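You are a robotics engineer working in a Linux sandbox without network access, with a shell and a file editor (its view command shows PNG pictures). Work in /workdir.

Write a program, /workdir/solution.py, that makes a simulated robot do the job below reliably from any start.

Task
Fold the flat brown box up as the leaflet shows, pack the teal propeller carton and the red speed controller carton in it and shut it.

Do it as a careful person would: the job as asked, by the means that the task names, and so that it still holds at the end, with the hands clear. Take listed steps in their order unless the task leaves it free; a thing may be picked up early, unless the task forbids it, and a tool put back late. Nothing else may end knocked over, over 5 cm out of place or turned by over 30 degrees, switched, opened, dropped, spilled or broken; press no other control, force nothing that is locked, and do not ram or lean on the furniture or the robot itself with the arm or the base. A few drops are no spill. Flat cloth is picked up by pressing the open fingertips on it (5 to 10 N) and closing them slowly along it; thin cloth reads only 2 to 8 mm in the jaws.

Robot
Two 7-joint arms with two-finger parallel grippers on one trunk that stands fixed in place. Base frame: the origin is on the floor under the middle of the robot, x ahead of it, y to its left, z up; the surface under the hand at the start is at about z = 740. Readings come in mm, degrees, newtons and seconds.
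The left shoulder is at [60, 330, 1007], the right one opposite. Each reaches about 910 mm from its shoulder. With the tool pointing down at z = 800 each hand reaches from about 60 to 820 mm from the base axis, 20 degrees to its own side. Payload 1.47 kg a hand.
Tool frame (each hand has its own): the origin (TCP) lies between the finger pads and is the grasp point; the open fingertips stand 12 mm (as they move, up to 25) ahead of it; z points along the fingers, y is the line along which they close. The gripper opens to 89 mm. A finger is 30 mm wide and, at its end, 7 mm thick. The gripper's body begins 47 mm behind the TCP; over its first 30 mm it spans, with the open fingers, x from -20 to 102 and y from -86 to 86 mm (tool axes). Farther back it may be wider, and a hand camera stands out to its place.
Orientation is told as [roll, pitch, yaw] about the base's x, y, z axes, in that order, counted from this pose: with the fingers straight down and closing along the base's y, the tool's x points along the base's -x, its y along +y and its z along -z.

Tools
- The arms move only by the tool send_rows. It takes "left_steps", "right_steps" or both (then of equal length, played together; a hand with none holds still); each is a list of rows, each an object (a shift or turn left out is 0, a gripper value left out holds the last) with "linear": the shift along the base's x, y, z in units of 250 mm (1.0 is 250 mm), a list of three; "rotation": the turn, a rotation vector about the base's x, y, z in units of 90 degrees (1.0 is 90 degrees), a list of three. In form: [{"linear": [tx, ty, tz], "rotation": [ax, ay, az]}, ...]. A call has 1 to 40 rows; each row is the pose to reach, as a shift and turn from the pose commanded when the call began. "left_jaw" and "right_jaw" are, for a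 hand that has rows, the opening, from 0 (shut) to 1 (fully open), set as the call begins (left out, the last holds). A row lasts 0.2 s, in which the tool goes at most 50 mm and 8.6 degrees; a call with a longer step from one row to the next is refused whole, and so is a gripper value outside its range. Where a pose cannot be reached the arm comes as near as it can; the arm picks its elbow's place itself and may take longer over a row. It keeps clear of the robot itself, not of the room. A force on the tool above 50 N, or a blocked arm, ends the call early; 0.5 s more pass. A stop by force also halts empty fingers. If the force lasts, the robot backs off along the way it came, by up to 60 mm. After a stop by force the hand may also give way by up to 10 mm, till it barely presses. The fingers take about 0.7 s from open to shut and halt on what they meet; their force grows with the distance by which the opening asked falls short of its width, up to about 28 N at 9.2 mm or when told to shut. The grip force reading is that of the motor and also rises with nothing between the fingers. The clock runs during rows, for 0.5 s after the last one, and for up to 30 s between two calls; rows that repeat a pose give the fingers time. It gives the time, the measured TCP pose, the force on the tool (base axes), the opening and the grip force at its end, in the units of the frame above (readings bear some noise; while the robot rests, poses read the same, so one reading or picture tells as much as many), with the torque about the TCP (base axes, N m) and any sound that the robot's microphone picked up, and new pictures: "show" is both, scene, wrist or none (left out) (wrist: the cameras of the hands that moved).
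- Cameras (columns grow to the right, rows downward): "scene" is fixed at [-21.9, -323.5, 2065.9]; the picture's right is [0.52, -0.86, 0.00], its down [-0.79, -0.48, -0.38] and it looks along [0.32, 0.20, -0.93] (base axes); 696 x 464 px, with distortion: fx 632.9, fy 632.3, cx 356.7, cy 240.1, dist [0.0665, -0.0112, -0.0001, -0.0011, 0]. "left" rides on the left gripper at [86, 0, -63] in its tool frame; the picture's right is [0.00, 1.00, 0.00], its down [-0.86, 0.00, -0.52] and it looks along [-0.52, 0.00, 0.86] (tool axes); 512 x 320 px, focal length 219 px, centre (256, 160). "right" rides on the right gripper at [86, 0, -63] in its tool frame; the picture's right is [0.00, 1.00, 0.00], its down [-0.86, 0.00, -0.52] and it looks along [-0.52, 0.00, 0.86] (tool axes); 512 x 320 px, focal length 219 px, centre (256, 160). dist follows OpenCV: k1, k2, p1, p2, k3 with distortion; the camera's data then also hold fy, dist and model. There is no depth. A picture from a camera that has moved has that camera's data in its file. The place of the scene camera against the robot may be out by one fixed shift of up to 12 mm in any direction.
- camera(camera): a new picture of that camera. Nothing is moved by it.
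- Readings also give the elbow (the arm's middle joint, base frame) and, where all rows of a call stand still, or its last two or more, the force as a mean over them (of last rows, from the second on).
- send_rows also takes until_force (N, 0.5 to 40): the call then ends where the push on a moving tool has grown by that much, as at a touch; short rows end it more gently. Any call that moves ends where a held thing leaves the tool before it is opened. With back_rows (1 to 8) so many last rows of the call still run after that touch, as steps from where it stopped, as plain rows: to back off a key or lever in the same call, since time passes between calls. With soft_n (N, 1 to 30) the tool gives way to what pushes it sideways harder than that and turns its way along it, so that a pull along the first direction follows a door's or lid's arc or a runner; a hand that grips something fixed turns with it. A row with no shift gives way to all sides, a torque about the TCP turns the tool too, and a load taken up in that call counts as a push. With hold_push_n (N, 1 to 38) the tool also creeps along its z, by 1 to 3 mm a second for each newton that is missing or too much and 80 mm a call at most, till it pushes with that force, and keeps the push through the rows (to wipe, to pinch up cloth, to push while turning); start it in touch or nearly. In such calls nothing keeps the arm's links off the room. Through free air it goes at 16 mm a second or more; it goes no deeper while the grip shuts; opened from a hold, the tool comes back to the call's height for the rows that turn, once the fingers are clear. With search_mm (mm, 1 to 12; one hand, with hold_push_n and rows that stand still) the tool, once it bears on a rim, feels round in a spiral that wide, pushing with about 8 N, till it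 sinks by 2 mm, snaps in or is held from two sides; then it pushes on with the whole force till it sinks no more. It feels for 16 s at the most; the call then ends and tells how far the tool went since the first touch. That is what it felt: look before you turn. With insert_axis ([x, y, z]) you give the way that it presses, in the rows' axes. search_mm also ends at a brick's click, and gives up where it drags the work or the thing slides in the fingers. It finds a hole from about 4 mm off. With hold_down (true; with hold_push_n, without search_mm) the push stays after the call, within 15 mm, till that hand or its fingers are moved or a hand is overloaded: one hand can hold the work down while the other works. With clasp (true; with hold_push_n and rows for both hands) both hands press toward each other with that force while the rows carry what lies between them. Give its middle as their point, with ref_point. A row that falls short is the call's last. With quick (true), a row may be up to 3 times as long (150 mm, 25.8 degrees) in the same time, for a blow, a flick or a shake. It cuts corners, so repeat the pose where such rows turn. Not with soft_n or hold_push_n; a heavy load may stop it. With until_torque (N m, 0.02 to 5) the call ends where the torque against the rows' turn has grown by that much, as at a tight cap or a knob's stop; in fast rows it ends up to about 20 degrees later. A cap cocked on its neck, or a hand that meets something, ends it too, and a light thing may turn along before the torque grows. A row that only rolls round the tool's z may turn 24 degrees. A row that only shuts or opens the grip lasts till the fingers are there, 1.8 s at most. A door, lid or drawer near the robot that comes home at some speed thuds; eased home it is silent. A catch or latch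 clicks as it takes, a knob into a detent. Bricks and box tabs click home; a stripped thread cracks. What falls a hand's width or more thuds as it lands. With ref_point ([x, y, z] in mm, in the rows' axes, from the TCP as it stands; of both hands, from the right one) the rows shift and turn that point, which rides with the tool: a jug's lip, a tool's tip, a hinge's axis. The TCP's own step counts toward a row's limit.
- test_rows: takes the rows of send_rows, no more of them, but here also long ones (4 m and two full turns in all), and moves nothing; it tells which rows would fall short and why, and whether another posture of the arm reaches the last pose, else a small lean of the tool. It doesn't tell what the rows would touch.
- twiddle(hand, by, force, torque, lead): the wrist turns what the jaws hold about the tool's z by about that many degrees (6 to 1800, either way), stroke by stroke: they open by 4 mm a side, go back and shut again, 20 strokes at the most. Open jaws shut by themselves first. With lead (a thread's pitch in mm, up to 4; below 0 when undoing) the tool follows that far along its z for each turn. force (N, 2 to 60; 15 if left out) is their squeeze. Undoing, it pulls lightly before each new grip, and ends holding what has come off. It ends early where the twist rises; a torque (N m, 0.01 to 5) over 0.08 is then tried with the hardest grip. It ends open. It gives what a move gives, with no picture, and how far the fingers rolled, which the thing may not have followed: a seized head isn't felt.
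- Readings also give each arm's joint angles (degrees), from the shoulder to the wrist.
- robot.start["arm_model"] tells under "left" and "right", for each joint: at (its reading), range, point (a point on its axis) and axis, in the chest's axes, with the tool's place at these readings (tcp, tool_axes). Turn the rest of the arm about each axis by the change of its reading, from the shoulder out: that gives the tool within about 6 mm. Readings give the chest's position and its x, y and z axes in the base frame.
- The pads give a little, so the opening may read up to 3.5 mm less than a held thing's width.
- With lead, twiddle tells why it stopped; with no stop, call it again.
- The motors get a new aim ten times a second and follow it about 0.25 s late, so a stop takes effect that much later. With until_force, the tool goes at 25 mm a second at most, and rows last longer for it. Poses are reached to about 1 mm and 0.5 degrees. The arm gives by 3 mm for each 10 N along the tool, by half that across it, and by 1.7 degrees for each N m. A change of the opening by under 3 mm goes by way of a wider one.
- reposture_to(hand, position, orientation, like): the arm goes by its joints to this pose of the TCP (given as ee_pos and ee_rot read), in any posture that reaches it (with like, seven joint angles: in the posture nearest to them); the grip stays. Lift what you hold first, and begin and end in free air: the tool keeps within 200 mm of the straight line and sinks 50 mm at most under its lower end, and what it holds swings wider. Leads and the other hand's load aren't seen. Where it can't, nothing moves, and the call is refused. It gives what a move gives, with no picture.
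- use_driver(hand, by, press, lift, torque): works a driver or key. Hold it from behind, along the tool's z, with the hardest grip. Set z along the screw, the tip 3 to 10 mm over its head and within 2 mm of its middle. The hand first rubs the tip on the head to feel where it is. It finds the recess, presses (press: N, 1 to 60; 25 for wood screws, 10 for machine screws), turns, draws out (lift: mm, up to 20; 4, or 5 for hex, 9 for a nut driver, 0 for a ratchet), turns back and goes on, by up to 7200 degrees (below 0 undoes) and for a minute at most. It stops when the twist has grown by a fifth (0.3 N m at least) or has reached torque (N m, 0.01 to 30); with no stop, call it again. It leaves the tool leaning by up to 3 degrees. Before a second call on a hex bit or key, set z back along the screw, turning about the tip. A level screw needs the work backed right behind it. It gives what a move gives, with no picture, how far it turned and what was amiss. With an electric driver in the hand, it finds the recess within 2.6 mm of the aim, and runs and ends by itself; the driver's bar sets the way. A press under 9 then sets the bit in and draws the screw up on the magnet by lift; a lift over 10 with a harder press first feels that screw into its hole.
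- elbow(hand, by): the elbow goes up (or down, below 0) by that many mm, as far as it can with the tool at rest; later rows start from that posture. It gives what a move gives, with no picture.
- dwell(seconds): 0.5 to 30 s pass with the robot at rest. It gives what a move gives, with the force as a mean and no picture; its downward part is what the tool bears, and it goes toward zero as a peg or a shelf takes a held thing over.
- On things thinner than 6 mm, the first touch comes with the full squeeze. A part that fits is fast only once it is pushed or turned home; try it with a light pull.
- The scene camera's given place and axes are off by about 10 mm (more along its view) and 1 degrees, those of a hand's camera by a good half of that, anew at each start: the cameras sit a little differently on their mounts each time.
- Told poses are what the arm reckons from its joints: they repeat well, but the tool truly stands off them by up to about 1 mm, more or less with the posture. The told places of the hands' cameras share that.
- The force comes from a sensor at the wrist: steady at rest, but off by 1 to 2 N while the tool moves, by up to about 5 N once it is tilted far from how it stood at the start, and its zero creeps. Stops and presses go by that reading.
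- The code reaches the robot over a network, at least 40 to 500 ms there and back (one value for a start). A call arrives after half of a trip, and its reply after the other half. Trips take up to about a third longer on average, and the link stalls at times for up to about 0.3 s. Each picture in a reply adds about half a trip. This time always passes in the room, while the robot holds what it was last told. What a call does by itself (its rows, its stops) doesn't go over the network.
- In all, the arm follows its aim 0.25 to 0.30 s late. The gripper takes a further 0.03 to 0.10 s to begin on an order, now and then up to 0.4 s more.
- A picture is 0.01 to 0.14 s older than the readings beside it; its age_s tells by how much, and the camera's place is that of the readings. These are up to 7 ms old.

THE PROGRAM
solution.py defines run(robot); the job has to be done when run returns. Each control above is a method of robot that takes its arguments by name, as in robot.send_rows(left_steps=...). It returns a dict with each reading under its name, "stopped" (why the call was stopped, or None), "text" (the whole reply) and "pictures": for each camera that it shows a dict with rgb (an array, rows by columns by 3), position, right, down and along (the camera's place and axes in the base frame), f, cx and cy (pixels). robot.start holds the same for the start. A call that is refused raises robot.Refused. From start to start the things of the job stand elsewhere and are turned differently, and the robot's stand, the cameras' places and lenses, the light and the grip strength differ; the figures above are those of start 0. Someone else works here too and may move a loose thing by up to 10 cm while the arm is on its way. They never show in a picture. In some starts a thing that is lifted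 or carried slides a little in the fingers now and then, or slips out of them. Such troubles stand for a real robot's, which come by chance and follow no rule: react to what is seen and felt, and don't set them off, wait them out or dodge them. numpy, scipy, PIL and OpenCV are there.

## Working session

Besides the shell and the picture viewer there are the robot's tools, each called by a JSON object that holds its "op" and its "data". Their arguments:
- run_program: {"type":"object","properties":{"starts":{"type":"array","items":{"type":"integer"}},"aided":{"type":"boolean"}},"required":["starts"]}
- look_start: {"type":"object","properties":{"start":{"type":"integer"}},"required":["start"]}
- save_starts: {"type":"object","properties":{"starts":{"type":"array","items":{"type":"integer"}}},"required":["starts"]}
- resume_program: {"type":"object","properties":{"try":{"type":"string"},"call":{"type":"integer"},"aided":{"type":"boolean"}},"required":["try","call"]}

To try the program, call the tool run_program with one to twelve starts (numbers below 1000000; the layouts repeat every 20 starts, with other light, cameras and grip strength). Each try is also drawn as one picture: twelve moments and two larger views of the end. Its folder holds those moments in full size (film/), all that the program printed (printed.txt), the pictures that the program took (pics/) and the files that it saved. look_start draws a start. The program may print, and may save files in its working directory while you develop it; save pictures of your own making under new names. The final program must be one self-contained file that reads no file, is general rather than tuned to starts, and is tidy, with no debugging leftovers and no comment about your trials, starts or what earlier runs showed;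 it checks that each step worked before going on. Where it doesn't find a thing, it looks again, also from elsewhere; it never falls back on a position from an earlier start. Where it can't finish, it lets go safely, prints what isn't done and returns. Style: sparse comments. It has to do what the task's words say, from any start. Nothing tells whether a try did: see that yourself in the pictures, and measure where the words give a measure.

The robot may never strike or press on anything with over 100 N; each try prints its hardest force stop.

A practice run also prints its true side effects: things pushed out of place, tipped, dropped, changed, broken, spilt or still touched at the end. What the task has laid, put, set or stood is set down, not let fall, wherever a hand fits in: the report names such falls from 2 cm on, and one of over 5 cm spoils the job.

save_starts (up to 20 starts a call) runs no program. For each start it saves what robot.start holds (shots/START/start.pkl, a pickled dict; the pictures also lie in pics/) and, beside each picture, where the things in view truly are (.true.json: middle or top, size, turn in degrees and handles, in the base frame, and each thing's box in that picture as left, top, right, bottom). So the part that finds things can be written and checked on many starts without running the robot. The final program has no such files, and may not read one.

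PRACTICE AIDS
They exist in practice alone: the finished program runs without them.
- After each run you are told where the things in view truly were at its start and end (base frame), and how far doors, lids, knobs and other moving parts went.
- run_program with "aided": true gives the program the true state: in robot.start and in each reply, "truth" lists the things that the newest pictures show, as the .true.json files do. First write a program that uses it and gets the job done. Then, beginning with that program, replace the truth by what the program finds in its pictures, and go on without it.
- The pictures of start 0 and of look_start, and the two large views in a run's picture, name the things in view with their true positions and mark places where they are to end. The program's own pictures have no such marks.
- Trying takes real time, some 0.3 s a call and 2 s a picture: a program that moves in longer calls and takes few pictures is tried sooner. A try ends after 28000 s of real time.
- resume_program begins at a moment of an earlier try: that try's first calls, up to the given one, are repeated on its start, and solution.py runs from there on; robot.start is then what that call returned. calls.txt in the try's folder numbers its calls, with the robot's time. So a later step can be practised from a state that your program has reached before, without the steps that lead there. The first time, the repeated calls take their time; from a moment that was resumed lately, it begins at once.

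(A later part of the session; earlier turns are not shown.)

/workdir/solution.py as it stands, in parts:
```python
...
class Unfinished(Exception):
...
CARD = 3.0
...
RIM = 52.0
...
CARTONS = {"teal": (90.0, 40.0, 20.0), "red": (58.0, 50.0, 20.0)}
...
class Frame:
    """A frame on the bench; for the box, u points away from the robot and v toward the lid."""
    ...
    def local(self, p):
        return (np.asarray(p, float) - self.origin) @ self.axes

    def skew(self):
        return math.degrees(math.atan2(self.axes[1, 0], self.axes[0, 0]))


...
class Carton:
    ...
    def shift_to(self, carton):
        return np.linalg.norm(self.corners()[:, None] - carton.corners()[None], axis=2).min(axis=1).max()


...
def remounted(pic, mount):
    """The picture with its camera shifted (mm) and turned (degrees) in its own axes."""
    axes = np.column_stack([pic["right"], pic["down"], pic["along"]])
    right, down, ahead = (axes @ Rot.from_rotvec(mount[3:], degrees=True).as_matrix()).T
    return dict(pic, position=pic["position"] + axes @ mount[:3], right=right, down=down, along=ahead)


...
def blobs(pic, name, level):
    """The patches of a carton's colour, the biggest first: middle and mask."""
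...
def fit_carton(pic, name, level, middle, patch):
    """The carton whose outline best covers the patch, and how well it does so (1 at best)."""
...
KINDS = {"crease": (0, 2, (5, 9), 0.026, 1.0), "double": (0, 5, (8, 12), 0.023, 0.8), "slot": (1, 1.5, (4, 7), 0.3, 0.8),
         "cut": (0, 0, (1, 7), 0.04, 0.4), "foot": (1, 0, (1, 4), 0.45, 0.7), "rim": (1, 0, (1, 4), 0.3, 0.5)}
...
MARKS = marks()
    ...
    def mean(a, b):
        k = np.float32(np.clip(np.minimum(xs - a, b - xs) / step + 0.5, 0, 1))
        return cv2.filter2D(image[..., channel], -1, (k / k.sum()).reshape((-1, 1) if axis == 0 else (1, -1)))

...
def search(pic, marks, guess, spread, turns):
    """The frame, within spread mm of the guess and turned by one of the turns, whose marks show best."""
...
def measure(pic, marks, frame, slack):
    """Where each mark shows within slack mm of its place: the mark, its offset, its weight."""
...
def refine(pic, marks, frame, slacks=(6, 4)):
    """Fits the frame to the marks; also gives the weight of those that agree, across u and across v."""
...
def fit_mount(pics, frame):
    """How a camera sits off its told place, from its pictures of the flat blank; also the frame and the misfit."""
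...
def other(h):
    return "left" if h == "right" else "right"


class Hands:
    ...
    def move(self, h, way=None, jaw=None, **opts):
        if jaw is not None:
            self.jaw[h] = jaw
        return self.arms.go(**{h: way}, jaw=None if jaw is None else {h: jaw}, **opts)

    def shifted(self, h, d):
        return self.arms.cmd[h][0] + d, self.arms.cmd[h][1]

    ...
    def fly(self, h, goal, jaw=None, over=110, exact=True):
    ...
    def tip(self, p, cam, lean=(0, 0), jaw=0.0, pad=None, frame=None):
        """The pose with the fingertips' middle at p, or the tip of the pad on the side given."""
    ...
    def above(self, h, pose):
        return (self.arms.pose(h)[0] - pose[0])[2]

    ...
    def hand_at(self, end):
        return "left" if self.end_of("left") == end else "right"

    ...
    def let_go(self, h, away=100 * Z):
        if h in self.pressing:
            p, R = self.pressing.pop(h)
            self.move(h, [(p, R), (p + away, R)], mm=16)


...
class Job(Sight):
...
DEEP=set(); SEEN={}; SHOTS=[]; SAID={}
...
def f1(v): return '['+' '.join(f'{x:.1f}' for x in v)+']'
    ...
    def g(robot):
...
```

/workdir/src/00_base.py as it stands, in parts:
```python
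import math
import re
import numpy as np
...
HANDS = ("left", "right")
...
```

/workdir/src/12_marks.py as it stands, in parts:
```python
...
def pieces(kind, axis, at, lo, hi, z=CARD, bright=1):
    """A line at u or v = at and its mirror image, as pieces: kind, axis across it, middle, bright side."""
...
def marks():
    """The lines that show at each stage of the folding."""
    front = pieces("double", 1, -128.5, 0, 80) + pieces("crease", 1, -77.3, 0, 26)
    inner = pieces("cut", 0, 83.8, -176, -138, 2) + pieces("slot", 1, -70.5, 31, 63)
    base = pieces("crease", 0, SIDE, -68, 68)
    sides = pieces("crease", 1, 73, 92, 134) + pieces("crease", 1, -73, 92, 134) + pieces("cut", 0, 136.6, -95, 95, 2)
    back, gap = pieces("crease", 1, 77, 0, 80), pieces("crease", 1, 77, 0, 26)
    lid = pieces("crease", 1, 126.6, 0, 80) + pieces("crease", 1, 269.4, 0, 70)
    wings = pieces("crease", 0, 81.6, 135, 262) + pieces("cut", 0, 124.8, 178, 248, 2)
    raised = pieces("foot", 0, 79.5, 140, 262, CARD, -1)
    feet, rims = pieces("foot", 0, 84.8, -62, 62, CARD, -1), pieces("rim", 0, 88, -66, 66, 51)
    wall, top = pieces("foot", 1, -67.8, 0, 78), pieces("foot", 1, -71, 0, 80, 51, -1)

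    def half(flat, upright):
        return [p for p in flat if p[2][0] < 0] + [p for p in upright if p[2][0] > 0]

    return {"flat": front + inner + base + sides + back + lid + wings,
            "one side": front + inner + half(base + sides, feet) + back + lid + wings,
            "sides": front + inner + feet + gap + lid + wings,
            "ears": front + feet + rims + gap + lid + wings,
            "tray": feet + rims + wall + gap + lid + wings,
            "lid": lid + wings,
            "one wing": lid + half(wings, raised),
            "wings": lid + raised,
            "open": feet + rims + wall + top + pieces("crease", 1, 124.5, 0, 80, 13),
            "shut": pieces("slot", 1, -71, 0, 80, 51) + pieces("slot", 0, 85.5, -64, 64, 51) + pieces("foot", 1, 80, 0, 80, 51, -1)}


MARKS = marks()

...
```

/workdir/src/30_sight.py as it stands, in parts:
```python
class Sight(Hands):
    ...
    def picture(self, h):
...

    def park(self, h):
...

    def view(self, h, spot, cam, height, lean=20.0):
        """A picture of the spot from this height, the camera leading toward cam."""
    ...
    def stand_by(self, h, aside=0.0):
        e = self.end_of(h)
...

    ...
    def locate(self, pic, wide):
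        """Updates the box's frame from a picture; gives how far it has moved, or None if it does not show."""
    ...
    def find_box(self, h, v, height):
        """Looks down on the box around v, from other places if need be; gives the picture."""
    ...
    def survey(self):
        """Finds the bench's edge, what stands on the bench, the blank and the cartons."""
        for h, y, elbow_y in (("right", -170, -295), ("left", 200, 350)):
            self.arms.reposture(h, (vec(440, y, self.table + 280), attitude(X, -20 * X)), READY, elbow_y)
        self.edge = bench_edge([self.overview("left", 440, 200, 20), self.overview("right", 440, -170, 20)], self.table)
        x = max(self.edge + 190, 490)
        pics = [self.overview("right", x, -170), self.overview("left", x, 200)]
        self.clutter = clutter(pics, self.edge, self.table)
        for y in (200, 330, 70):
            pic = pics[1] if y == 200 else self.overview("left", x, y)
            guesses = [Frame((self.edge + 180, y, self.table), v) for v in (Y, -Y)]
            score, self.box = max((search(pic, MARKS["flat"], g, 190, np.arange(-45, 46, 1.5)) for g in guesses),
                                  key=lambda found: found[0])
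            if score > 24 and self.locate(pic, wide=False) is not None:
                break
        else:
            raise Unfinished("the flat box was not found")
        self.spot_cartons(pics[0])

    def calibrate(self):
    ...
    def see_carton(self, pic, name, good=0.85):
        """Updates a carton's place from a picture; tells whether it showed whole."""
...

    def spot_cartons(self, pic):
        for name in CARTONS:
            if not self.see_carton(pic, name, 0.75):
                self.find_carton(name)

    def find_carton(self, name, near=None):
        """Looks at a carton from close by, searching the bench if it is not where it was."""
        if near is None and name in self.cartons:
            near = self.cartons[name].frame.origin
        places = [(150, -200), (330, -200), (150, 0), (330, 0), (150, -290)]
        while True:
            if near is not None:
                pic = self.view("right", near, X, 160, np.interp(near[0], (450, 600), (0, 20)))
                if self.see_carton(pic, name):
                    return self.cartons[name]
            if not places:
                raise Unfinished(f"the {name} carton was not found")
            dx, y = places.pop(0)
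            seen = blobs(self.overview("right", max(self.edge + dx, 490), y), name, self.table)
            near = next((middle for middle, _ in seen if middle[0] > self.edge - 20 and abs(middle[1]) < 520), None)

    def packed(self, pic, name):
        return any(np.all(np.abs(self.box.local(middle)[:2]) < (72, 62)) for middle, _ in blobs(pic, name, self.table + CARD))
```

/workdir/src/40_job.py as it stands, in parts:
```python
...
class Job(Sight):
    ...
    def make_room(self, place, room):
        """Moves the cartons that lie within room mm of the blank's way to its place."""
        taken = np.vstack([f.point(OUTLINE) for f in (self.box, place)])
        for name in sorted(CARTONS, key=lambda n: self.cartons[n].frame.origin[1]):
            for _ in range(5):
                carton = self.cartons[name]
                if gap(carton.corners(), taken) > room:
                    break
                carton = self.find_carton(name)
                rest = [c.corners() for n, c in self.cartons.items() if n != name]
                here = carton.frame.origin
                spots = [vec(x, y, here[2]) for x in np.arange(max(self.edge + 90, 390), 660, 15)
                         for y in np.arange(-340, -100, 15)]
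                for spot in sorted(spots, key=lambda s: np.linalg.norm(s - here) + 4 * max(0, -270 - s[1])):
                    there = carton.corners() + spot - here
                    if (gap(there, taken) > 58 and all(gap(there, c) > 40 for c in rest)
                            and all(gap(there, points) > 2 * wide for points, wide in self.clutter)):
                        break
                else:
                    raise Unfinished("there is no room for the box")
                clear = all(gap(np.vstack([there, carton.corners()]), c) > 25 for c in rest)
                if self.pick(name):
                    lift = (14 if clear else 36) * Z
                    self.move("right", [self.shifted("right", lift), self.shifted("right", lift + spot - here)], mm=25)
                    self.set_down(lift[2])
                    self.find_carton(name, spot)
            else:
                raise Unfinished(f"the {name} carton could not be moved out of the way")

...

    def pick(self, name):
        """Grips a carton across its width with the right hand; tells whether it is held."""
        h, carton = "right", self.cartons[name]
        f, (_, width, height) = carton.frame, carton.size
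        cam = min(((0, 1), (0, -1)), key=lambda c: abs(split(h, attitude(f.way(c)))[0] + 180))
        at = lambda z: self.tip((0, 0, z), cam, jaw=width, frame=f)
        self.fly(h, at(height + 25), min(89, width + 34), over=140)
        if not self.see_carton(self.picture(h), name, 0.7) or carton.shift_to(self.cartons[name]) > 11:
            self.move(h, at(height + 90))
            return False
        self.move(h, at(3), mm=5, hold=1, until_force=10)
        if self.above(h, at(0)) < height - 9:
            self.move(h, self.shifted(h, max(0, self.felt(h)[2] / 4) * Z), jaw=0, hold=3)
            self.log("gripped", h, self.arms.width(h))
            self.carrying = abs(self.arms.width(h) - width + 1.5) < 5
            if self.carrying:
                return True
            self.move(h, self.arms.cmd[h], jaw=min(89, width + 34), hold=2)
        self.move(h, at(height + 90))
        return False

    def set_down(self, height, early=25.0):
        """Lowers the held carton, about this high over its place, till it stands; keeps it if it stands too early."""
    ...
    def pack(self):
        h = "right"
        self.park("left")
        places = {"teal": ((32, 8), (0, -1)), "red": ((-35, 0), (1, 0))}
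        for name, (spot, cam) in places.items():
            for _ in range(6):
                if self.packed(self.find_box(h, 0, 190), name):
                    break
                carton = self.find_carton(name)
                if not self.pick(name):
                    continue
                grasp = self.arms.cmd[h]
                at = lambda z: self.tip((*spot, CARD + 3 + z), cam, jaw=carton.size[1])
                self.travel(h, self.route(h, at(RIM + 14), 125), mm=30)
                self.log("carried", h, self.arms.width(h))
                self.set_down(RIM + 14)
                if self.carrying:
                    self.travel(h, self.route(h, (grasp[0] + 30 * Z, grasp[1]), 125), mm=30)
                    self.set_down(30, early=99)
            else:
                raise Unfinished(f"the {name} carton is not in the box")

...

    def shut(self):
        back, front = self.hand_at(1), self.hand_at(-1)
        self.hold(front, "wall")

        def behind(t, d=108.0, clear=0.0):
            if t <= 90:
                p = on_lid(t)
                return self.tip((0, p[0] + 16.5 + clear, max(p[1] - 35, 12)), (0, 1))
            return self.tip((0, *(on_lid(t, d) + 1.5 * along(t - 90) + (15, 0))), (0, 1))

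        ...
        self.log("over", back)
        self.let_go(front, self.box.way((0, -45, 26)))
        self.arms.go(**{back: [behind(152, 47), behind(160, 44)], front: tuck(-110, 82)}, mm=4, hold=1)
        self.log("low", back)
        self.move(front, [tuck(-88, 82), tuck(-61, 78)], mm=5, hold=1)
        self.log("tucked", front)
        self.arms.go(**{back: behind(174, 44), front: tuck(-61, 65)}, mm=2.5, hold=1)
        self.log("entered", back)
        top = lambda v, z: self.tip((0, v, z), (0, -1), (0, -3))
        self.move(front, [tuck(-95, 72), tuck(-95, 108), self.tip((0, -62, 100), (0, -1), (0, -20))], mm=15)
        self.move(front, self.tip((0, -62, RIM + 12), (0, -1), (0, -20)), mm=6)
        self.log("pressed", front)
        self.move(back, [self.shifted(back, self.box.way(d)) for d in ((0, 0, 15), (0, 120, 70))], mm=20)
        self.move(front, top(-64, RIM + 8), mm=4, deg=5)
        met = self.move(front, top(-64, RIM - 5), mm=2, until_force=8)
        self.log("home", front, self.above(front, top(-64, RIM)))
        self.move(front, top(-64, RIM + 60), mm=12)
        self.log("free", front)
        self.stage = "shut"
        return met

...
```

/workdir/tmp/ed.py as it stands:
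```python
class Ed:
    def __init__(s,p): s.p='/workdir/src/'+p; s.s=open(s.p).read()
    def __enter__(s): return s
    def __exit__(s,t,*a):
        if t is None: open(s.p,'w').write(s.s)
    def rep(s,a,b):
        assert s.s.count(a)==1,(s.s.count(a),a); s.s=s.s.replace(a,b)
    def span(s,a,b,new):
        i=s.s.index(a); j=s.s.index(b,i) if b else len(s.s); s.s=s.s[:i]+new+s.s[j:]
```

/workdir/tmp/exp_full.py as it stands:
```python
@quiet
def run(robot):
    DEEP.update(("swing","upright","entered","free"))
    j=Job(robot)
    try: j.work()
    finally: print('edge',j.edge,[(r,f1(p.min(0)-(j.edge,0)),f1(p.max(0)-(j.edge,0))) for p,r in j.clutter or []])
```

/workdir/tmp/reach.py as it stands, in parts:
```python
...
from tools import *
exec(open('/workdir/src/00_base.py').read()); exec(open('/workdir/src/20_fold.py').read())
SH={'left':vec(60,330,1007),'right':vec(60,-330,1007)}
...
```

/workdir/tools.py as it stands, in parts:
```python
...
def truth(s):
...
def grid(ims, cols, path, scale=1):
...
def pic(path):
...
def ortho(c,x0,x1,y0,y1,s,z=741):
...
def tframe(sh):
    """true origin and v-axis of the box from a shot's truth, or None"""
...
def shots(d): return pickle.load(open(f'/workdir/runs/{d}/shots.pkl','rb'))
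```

View /workdir/tmp/a.png

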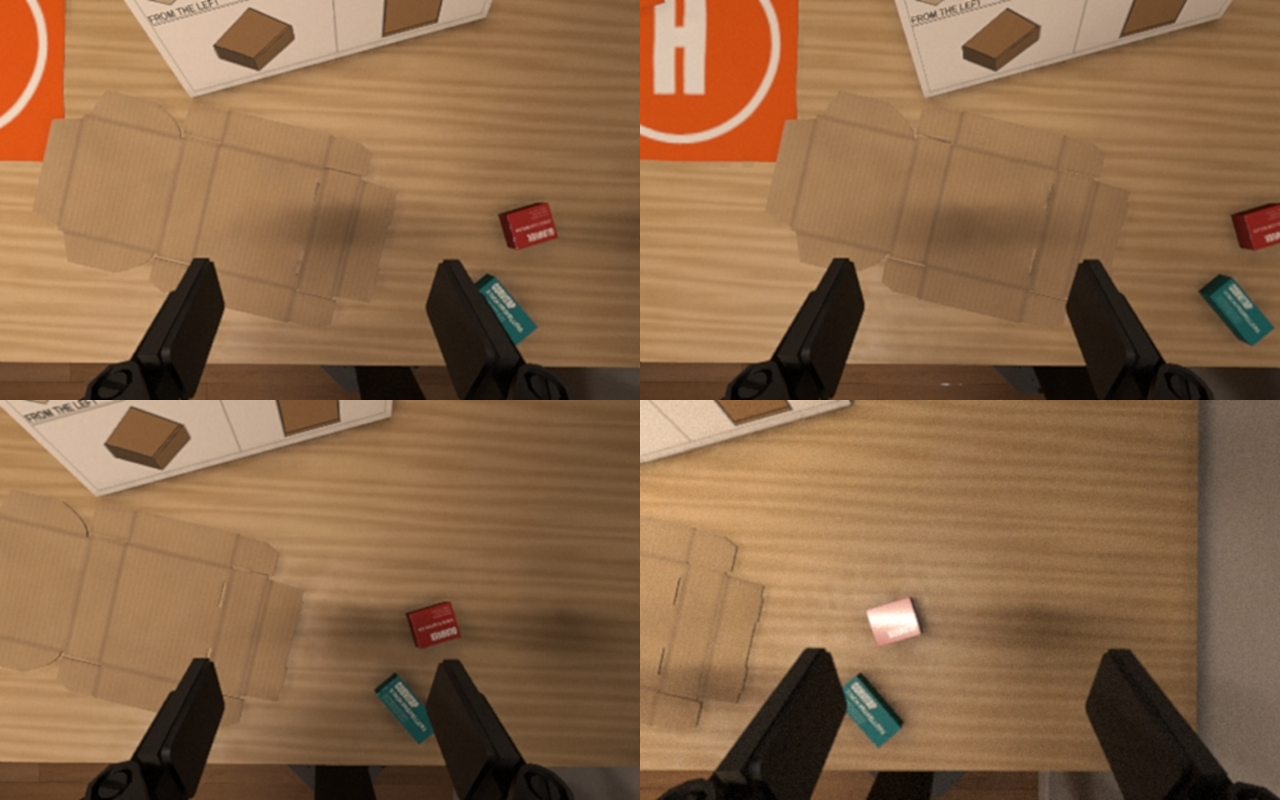

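```bash
cd /workdir; cat > tmp/t1.py <<'E'
import sys; sys.path.insert(0,'/workdir'); sys.path.insert(0,'/workdir/tmp')
from tools import shots
from solution import *
S=shots('054_start30')
pics=[S[i]['pic'] for i in (3,4,5)]
t=tframe(S[3]); print(t.origin,t.skew())
m,f,mis=fit_mount(pics,t); print(m.round(2),f.origin,f.skew(),mis)
for p in pics:
    for q in (p,remounted(p,m)):
        sc,fr=search(q,MARKS['flat'],t,24,np.arange(-3,3.1,1.5)); print(round(float(sc),1),refine(q,MARKS['flat'],fr)[1].round(1),end=' | ')
    print()
    found=measure(remounted(p,m),MARKS['flat'],f,5)
    for k in KINDS: 
        w=[x[2]/KINDS[k][4] for x in found if x[0][0]==k]
        print('  ',k,len(w),sum(1 for x in MARKS['flat'] if x[0]==k),np.round(np.mean(w),2) if w else '')
E
python3 tmp/t1.py
```

```text
[529.89161842 288.02502186 740.        ] -12.949647777913691
[ 0.02  0.04 -7.75 -0.54 -0.13 -0.25] [528.22696208 285.64435995 740.        ] -13.056303881936772 0.4354382696289738
21.1 [7.8 7.3] | 35.8 [12.6 18.6] | 
   crease 32 36 0.98
   double 5 5 1.0
   slot 0 2 
   cut 12 18 0.56
   foot 0 0 
   rim 0 0 
25.1 [7.9 9.9] | 38.9 [15.  17.6] | 
   crease 36 36 1.0
   double 3 5 1.0
   slot 0 2 
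   cut 13 18 0.76
   foot 0 0 
   rim 0 0 
20.4 [6.7 8.2] | 31.0 [11.5 14.8] | 
   crease 27 36 0.97
   double 5 5 1.0
   slot 0 2 
   cut 10 18 0.76
   foot 0 0 
   rim 0 0 
```

```bash
cd /workdir; python3 - <<'E'
from tools import *
for s in range(20):
    T=truth(s)
    print(s,[(k[:14],np.round(t['centre']).astype(int).tolist(),np.round(t['size']).astype(int).tolist(),round(t.get('yaw',0))) for k,t in T.items() if 'box' not in k and 'carton' not in k and 'centre' in t], 'box',np.round(T['flat brown box']['centre'][:2]),round(T['flat brown box']['yaw']))
E
```

```text
0 [] box [351. 137.] 180
1 [] box [425. 166.] -159
2 [] box [416. 276.] 169
3 [] box [540. 258.] 156
4 [] box [411. 163.] 7
5 [] box [624. 290.] -179
6 [] box [604. 266.] -6
7 [] box [454. 142.] -152
8 [] box [485. 188.] -176
9 [] box [470. 155.] -150
10 [] box [530. 288.] -13
11 [] box [393. 163.] -169
12 [] box [377. 202.] -167
13 [] box [502. 211.] 170
14 [] box [394. 178.] 24
15 [] box [523.  57.] 23
16 [] box [517. 286.] 177
17 [] box [429. 166.] -21
18 [] box [496. 218.] -176
19 [] box [484. 307.] 167
```

```bash
cd /workdir; python3 - <<'E'
from tools import *
T=truth(10); print([k for k in T if 'flat brown box ' not in k]); 
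ims=[]
for s in range(20):
    c=pic(f'shots/{s}/pics/000_scene.png'); im=ortho(c,150,1100,-750,900,5).copy()
    for y in (360,560): 
        x=int((900-y)/5); cv2.line(im,(x,0),(x,200),(0,255,0),1)
    cv2.putText(im,str(s),(3,15),0,0.6,(255,255,0),2); ims.append(im)
grid(ims,4,'tmp/a.png')
E
```

```text
['flat brown box', 'teal propeller carton', 'red speed controller carton']
```

View /workdir/tmp/a.png

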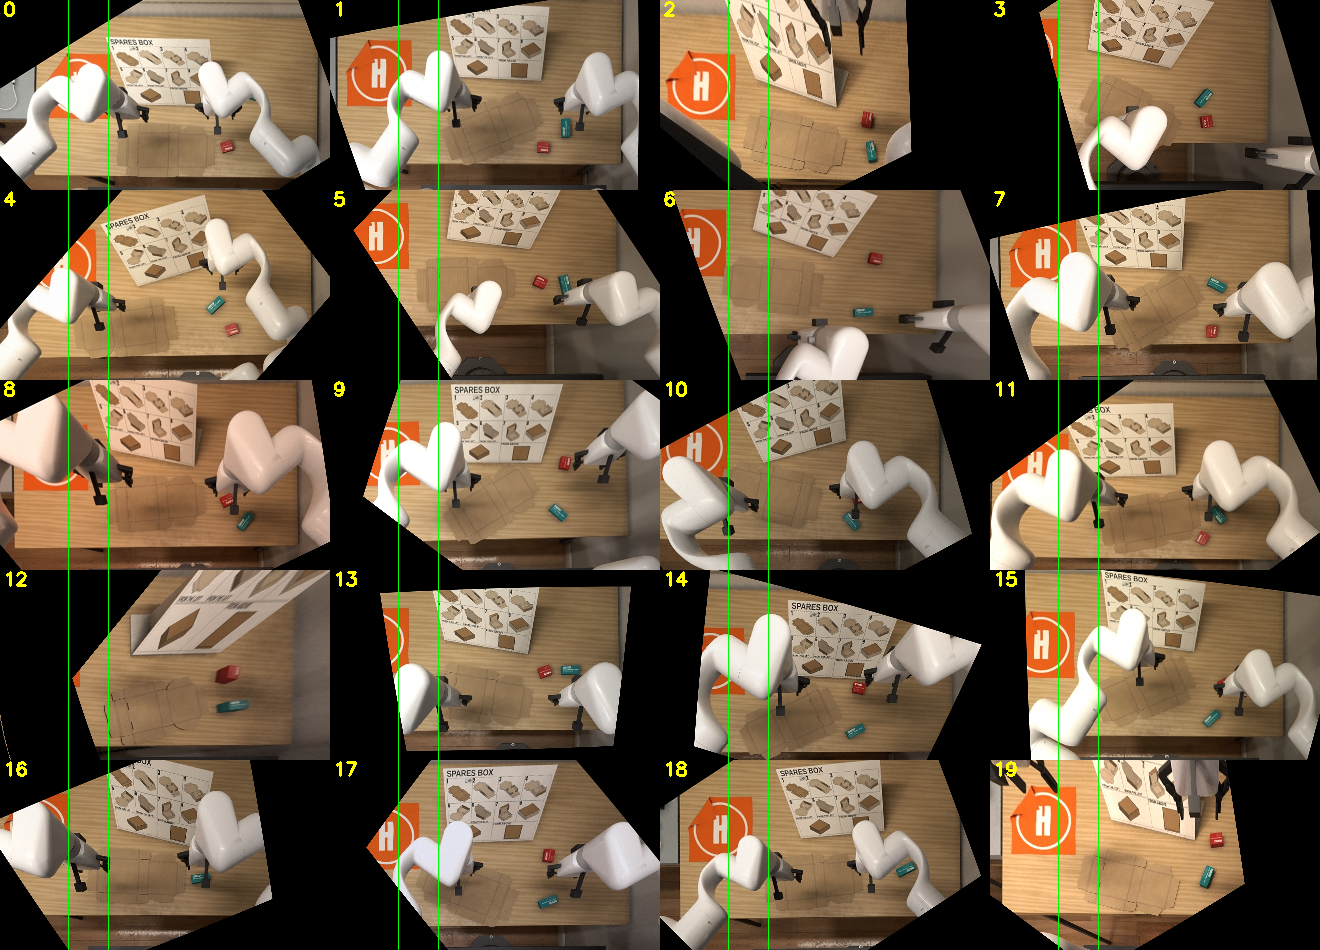

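```bash
cd /workdir; cat > tmp/t2.py <<'E'
import sys,glob,time; sys.path.insert(0,'/workdir'); sys.path.insert(0,'/workdir/tmp')
from tools import shots
from solution import *
S=shots('054_start30'); p=S[2]['pic']
for n in CARTONS:
    for m,patch in blobs(p,n,740): 
        c,k=fit_carton(p,n,740,m,patch); print(n,patch.sum(),c.frame.origin.round(),c.frame.skew(),c.size,k,[ (t['centre'],t['yaw']) for t in S[2]['truth'] if t['name'].startswith(n)])
for d in sorted(glob.glob('runs/05*')):
    try: S=shots(d[5:]); edge=float(re.search(r'\nedge (\S+)',open(d+'/log.txt').read()).group(1))
    except Exception as e: continue
    if len(S)<4 or S[3]['stage']!='flat' or S[3]['pose'][0][2]<1010: continue
    pic=S[3]['pic']; t=tframe(S[3]); out=[]
    t0=time.time()
    for v in (Y,-Y):
        sc,f=search(pic,MARKS['flat'],Frame((edge+180,200,740),v),190,np.arange(-45,46,1.5))
        m,f2,mis=fit_mount([pic],f); sc2=search(remounted(pic,m),MARKS['flat'],f2,8,[0])[0]
        out.append((round(float(sc),1),round(float(sc2),1),round(mis,2),(f.origin-t.origin)[:2].round().tolist(),(f2.origin-t.origin)[:2].round().tolist()))
    print(d[5:],sorted(out)[::-1],round(time.time()-t0,1))
E
python3 tmp/t2.py
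```

```text
teal 1208 [410. -46. 740.] -47.18222150190672 (90.0, 40.0, 20.0) 0.9722543352601156 [([407.0, -48.0, 750.0], -139.0)]
050_start21 [(26.8, 39.0, 0.38, [-5.0, -0.0], [-2.0, -1.0]), (13.8, 22.2, 0.28, [-4.0, -3.0], [4.0, -25.0])] 2.7
050_start26 [(38.8, 44.0, 0.35, [1.0, 8.0], [1.0, 5.0]), (21.9, 21.8, 0.46, [1.0, 8.0], [3.0, 21.0])] 2.2
050_start31 [(24.5, 36.8, 0.18, [1.0, -1.0], [3.0, -3.0]), (15.8, 23.4, 0.34, [3.0, -4.0], [11.0, -22.0])] 2.8
054_start30 [(18.2, 36.1, 0.33, [-0.0, -7.0], [1.0, -3.0]), (11.1, 17.4, 0.26, [-0.0, -7.0], [2.0, 12.0])] 2.6
054_start32 [(27.8, 34.6, 0.31, [1.0, -5.0], [4.0, -2.0]), (18.3, 23.7, 0.39, [1.0, -6.0], [14.0, -10.0])] 2.7
054_start33 [(35.1, 39.8, 0.31, [-3.0, -3.0], [-3.0, -1.0]), (22.7, 23.8, 0.32, [-3.0, -3.0], [-5.0, -22.0])] 2.2
054_start46 [(39.5, 42.1, 0.3, [-3.0, -1.0], [-3.0, -5.0]), (19.9, 21.4, 0.31, [-3.0, -3.0], [-2.0, 7.0])] 2.6
```

```bash
cd /workdir; cat > tmp/t3.py <<'E'
import sys,glob,time; sys.path.insert(0,'/workdir'); sys.path.insert(0,'/workdir/tmp')
from tools import shots
from solution import *
for d in sorted(glob.glob('runs/0[45]*')):
    try: S=shots(d[5:])
    except Exception as e: continue
    for i,sh in enumerate(S):
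        if sh['stage']=='shut' and 'mount' in sh:
            pic=remounted(sh['pic'],sh['mount']); g=Frame(*sh['guess'])
            sc,f=search(pic,MARKS['shut'],g,16,np.arange(-4.5,5,1.5)); f,sup=refine(pic,MARKS['shut'],f)
            found=measure(pic,MARKS['shut'],f,3)
            print(d[5:],i,round(float(sc),1),sup.round(1),g.local(f.origin).round(1),'front',[round(float(w),1) for m,o,w in found if m[0]=='slot' and m[1]==1],'side',[round(float(w),1) for m,o,w in found if m[0]=='slot' and m[1]==0],'back',[round(float(w),1) for m,o,w in found if m[0]=='foot'])
E
python3 tmp/t3.py; grep -h -A12 ' upright ' runs/054_start33/log.txt
```

```text
049_start22 51 13.9 [4.2 5.2] [0.8 4.9 0. ] front [0.8, 0.8, 0.8, 0.8, 0.8] side [0.8, 0.8, 0.8, 0.8, 0.8, 0.8, 0.8, 0.8] back [0.7, 0.7, 0.7, 0.7, 0.7]
049_start22 52 13.9 [4.3 5.2] [0.7 4.7 0. ] front [0.8, 0.8, 0.8, 0.8, 0.8] side [0.8, 0.8, 0.8, 0.8, 0.8, 0.8, 0.8, 0.8] back [0.7, 0.7, 0.7, 0.7, 0.7]
049_start22 53 10.8 [3.5 5. ] [1.3 4.8 0. ] front [0.8, 0.8, 0.8, 0.8, 0.8] side [0.8, 0.8, 0.8, 0.8, 0.8] back [0.7, 0.7, 0.7, 0.7]
049_start22 54 10.8 [3.6 5. ] [0.1 4.3 0. ] front [0.8, 0.8, 0.8, 0.8, 0.8] side [0.8, 0.8, 0.8, 0.8, 0.8] back [0.7, 0.7, 0.7, 0.7]
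049_start22 55 13.9 [4.2 5.5] [0.6 4.7 0. ] front [0.8, 0.8, 0.8, 0.8, 0.8] side [0.8, 0.8, 0.8, 0.8, 0.8, 0.8, 0.8, 0.8] back [0.7, 0.7, 0.7, 0.7, 0.7]
050_start21 55 13.9 [5.1 7.4] [0.8 0.8 0. ] front [0.8, 0.8, 0.8, 0.8, 0.8] side [0.8, 0.8, 0.8, 0.8, 0.8, 0.8, 0.8, 0.8] back [0.7, 0.7, 0.7, 0.7, 0.7]
050_start31 53 13.9 [5.  7.5] [ 1.6 -2.3  0. ] front [0.8, 0.8, 0.8, 0.8, 0.8] side [0.8, 0.8, 0.8, 0.8, 0.8, 0.8, 0.8, 0.8] back [0.7, 0.7, 0.7, 0.7, 0.7]
054_start32 49 13.9 [4.8 7. ] [ 0.6 -1.2  0. ] front [0.8, 0.8, 0.8, 0.8, 0.8] side [0.8, 0.8, 0.8, 0.8, 0.8, 0.8, 0.8, 0.8] back [0.7, 0.7, 0.7, 0.7, 0.7]
054_start33 52 13.9 [4.9 6.6] [0.1 0.9 0. ] front [0.8, 0.8, 0.8, 0.8, 0.8] side [0.8, 0.8, 0.8, 0.8, 0.8, 0.8, 0.8, 0.8] back [0.7, 0.7, 0.7, 0.7, 0.7]
054_start46 48 11.3 [4.1 6.1] [-0.2  0.3  0. ] front [0.8, 0.8, 0.8, 0.8, 0.8] side [0.8, 0.6, 0.8, 0.5, 0.8, 0.1, 0.8] back [0.7, 0.5, 0.6, 0.7, 0.7]
754s upright r  [-0.9 76.4 157.2] F [-0.1 1.0 0.2] bw=91 lid=8 box [-1.0 2.9] 0 1
758s over r  [-0.4 51.2 83.4] F [0.2 0.8 2.6] lid=53 box [-1.0 2.9] 0 
762s low r  [0.3 50.7 68.7] F [-0.1 0.1 3.1] lid=68 box [-1.0 1.9] 0 
765s tucked l  [0.0 -75.0 71.6] F [0.3 -1.8 -0.1] flap=99 box [-1.0 1.9] 0 
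767s entered r  [0.2 48.6 60.6] F [-2.1 4.0 8.1] lid=78 flap=105 box [-0.0 1.9] 0 
772s pressed l  [-0.3 -61.5 63.6] F [0.3 -0.6 0.8] bw=89 lid=87 flap=92 box [-0.0 1.9] 0 
778s home l 1.2 stopped [0.2 -64.8 53.2] F [-0.4 -0.6 0.9] lid=92 flap=88 box [-0.0 2.9] 0 
780s free l  [-0.4 -64.4 112.0] F [-0.1 -0.7 -0.1]  box [-0.0 2.9] 0 
   see 52 r shut [489.1 177.0 0.0] 13.9 [4.9 6.6] err [-0.6 -2.0 -0.4]
edge 318.0 [(58, '[395.0 -190.0]', '[510.0 340.0]')]
{'view': 620, 'set_down': 609, 'stand_by': 629, 'ear': 625, 'pack': 611}{}
```

```bash
cd /workdir; cp -r src old/src_ctx6; cat > tmp/e1.py <<'E'
import sys; sys.path.insert(0,'/workdir/tmp')
from ed import Ed
with Ed('12_marks.py') as e:
    e.s+='''

def find_blank(pic, guess):
    """The flat blank near the guess and its score, allowing for a camera that sits off its told place."""
    frame = search(pic, MARKS["flat"], guess, 190, np.arange(-45, 46, 1.5))[1]
    mount, frame, _ = fit_mount([pic], frame)
    return search(remounted(pic, mount), MARKS["flat"], frame, 8, [0])
'''
with Ed('30_sight.py') as e:
    e.span('''            guesses = [Frame(''','''        else:
            raise Unfinished("the flat box was not found")''','''            score, self.box = max((find_blank(pic, Frame((self.edge + 180, y, self.table), v)) for v in (Y, -Y)),
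                                  key=lambda found: found[0])
            self.note(self.box, score, [9, 9])
            if score > 27:
                break
''')
    e.rep('''        self.spot_cartons(pics[0])
''','''        for name in CARTONS:
            if not any(self.see_carton(pic, name, 0.75) for pic in pics):
                self.find_carton(name)
''')
    e.span('''    def spot_cartons''','''    def find_carton''','')
    e.rep('''            if near is not None:
                pic = self.view("right", near, X, 160, np.interp(near[0], (450, 600), (0, 20)))
                if self.see_carton(pic, name):
''','''            for aside in (0, 90) if near is not None else ():
                pic = self.view("right", near + aside * Y, X, 160, np.interp(near[0], (450, 600), (0, 20)))
                if self.see_carton(pic, name):
''')
    e.rep('''        return any(np.all(np.abs(self.box.local(middle)[:2]) < (72, 62)) for middle, _ in blobs(pic, name, self.table + CARD))''',
'''        return any(np.all(np.abs(self.box.local(middle)[:2]) < (72, 62)) for middle, _ in blobs(pic, name, self.table + CARD))

    def looks_shut(self):
        """Tells whether the lid lies level with the rims and a slit shows between it and the front wall."""
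        h = self.hand_at(1)
        self.park(other(h))
        for aside in (0, -35, 35):
            self.stand_by(h, aside)
            pic = self.picture(h)
            if self.locate(pic, wide=False) is not None and len(measure(pic, SLIT, self.box, 3)) > 2:
                return True
        return False''')
with Ed('12_marks.py') as e:
    e.rep('''"shut": pieces("slot", 1, -71, 0, 80, 51) + pieces''','''"shut": SLIT + pieces''')
    e.rep('''MARKS = marks()''','''SLIT = pieces("slot", 1, -71, 0, 80, 51)
MARKS = marks()''')
with Ed('40_job.py') as e:
    e.rep('''            for _ in range(5):
                carton = self.cartons[name]
''','''            for tries in range(5):
                carton = self.cartons[name]
''')
    e.rep('''                if self.pick(name):
                    lift''','''                if self.pick(name, tries):
                    lift''')
    e.rep("def pick(self, name):","def pick(self, name, tries):")
    e.rep('''        if not self.see_carton(self.picture(h), name, 0.7) or carton.shift_to(self.cartons[name]) > 11:
''','''        seen = self.see_carton(self.picture(h), name, 0.7)
        if carton.shift_to(self.cartons[name]) > 11 or not (seen or tries):
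''')
    e.span('''            for _ in range(6):
                if self.packed(''','''                grasp = self''','''            placed = False
            for tries in range(6):
                if self.packed(self.find_box(h, 0, 190), name):
                    break
                if placed and any(self.packed(self.view(h, self.box.origin + d, X, 190), name) for d in (70 * Y, -70 * Y)):
                    break
                carton = self.find_carton(name)
                if not self.pick(name, tries):
                    continue
''')
    e.rep('''                self.set_down(RIM + 14)
''','''                self.set_down(RIM + 14)
                placed = not self.carrying
''')
    e.rep('''    def shut(self):
        back, front''','''    def tuck_lid(self):
        """One hand brings the lid over from behind, the other one guides its flap in behind the front wall."""
        back, front''')
    e.rep('''        top = lambda v, z: self.tip((0, v, z), (0, -1), (0, -3))
''','')
    e.span('''        self.move(front, top(-64, RIM + 8)''',None,'''
    def press_home(self):
        """Presses the lid's front edge down; tells whether it goes as low as the rims."""
        h = self.hand_at(-1)
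        at = lambda z: self.tip((0, -64, z), (0, -1), (0, -3))
        if np.linalg.norm(self.arms.cmd[h][0] - at(RIM)[0]) > 40:
            self.fly(h, at(RIM + 40), 0, over=150)
        self.move(h, at(RIM + 8), mm=4, deg=5)
        stopped = self.move(h, at(RIM - 5), mm=2, until_force=8)
        proud = self.above(h, at(RIM))
        self.log("home", h, proud)
        self.move(h, at(RIM + 60), mm=12)
        self.log("free", h)
        return stopped and proud < 4.5

    def shut(self):
        for _ in range(2):
            self.stage = "open"
            self.tuck_lid()
            self.stage = "shut"
            if any(self.press_home() and self.looks_shut() for _ in range(2)):
                return
        raise Unfinished("the lid does not lie flush")

    def give_up(self):
        """Sets down what is carried, lets go of the box and lifts the hands clear."""
        if self.carrying:
            self.set_down(self.arms.cmd["right"][0][2] - self.table - 26, early=999)
        for h in HANDS:
            self.let_go(h)
            self.move(h, self.arms.cmd[h], jaw=max(self.jaw[h], 18), hold=1)
            self.move(h, self.shifted(h, max(0, self.table + 200 - self.arms.cmd[h][0][2]) * Z), mm=20)


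def run(robot):
    job = Job(robot)
    steps = [("find the things", job.survey), ("make room", job.arrange), ("raise the sides", job.sides),
             ("turn the ears in", job.ears), ("raise and lock the front wall", job.front), ("raise the back wall", job.back),
             ("fold the lid's wings and flap", job.lid), ("pack the cartons", job.pack), ("shut the lid", job.shut)]
    for k, (_, step) in enumerate(steps):
        try:
            step()
        except Exception as trouble:
            print(f"Stopped: {trouble}. Not done: {', '.join(name for name, _ in steps[k:])}.")
            with contextlib.suppress(robot.Refused):
                job.give_up()
            return
    print("The box is folded, packed and shut.")
''')
with Ed('00_base.py') as e: e.rep('import math\n','import contextlib\nimport math\n')
E
python3 tmp/e1.py; cat > src/exp.py <<'E'
_run=run; _init=Job.__init__; JOB=[]; _gu=Job.give_up
def init2(self,robot): _init(self,robot); JOB.append(self)
def gu2(self):
    import traceback; print(traceback.format_exc()[-500:]); _gu(self)
Job.__init__=init2; Job.give_up=gu2
@quiet
def run(robot):
    DEEP.update(("swing","upright","entered","free"))
    try: _run(robot)
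    finally: j=JOB[0]; print('edge',j.edge,[(r,f1(p.min(0)-(j.edge,0)),f1(p.max(0)-(j.edge,0))) for p,r in j.clutter or []])
E
cp src/exp.py tmp/exp_full.py; sed -i 's/j=JOB\[0\]/j=JOB[-1]/' src/exp.py tmp/exp_full.py; bash build.sh && python3 -m pyflakes solution.py 2>/dev/null | head; echo ok
```

```text
ok
```

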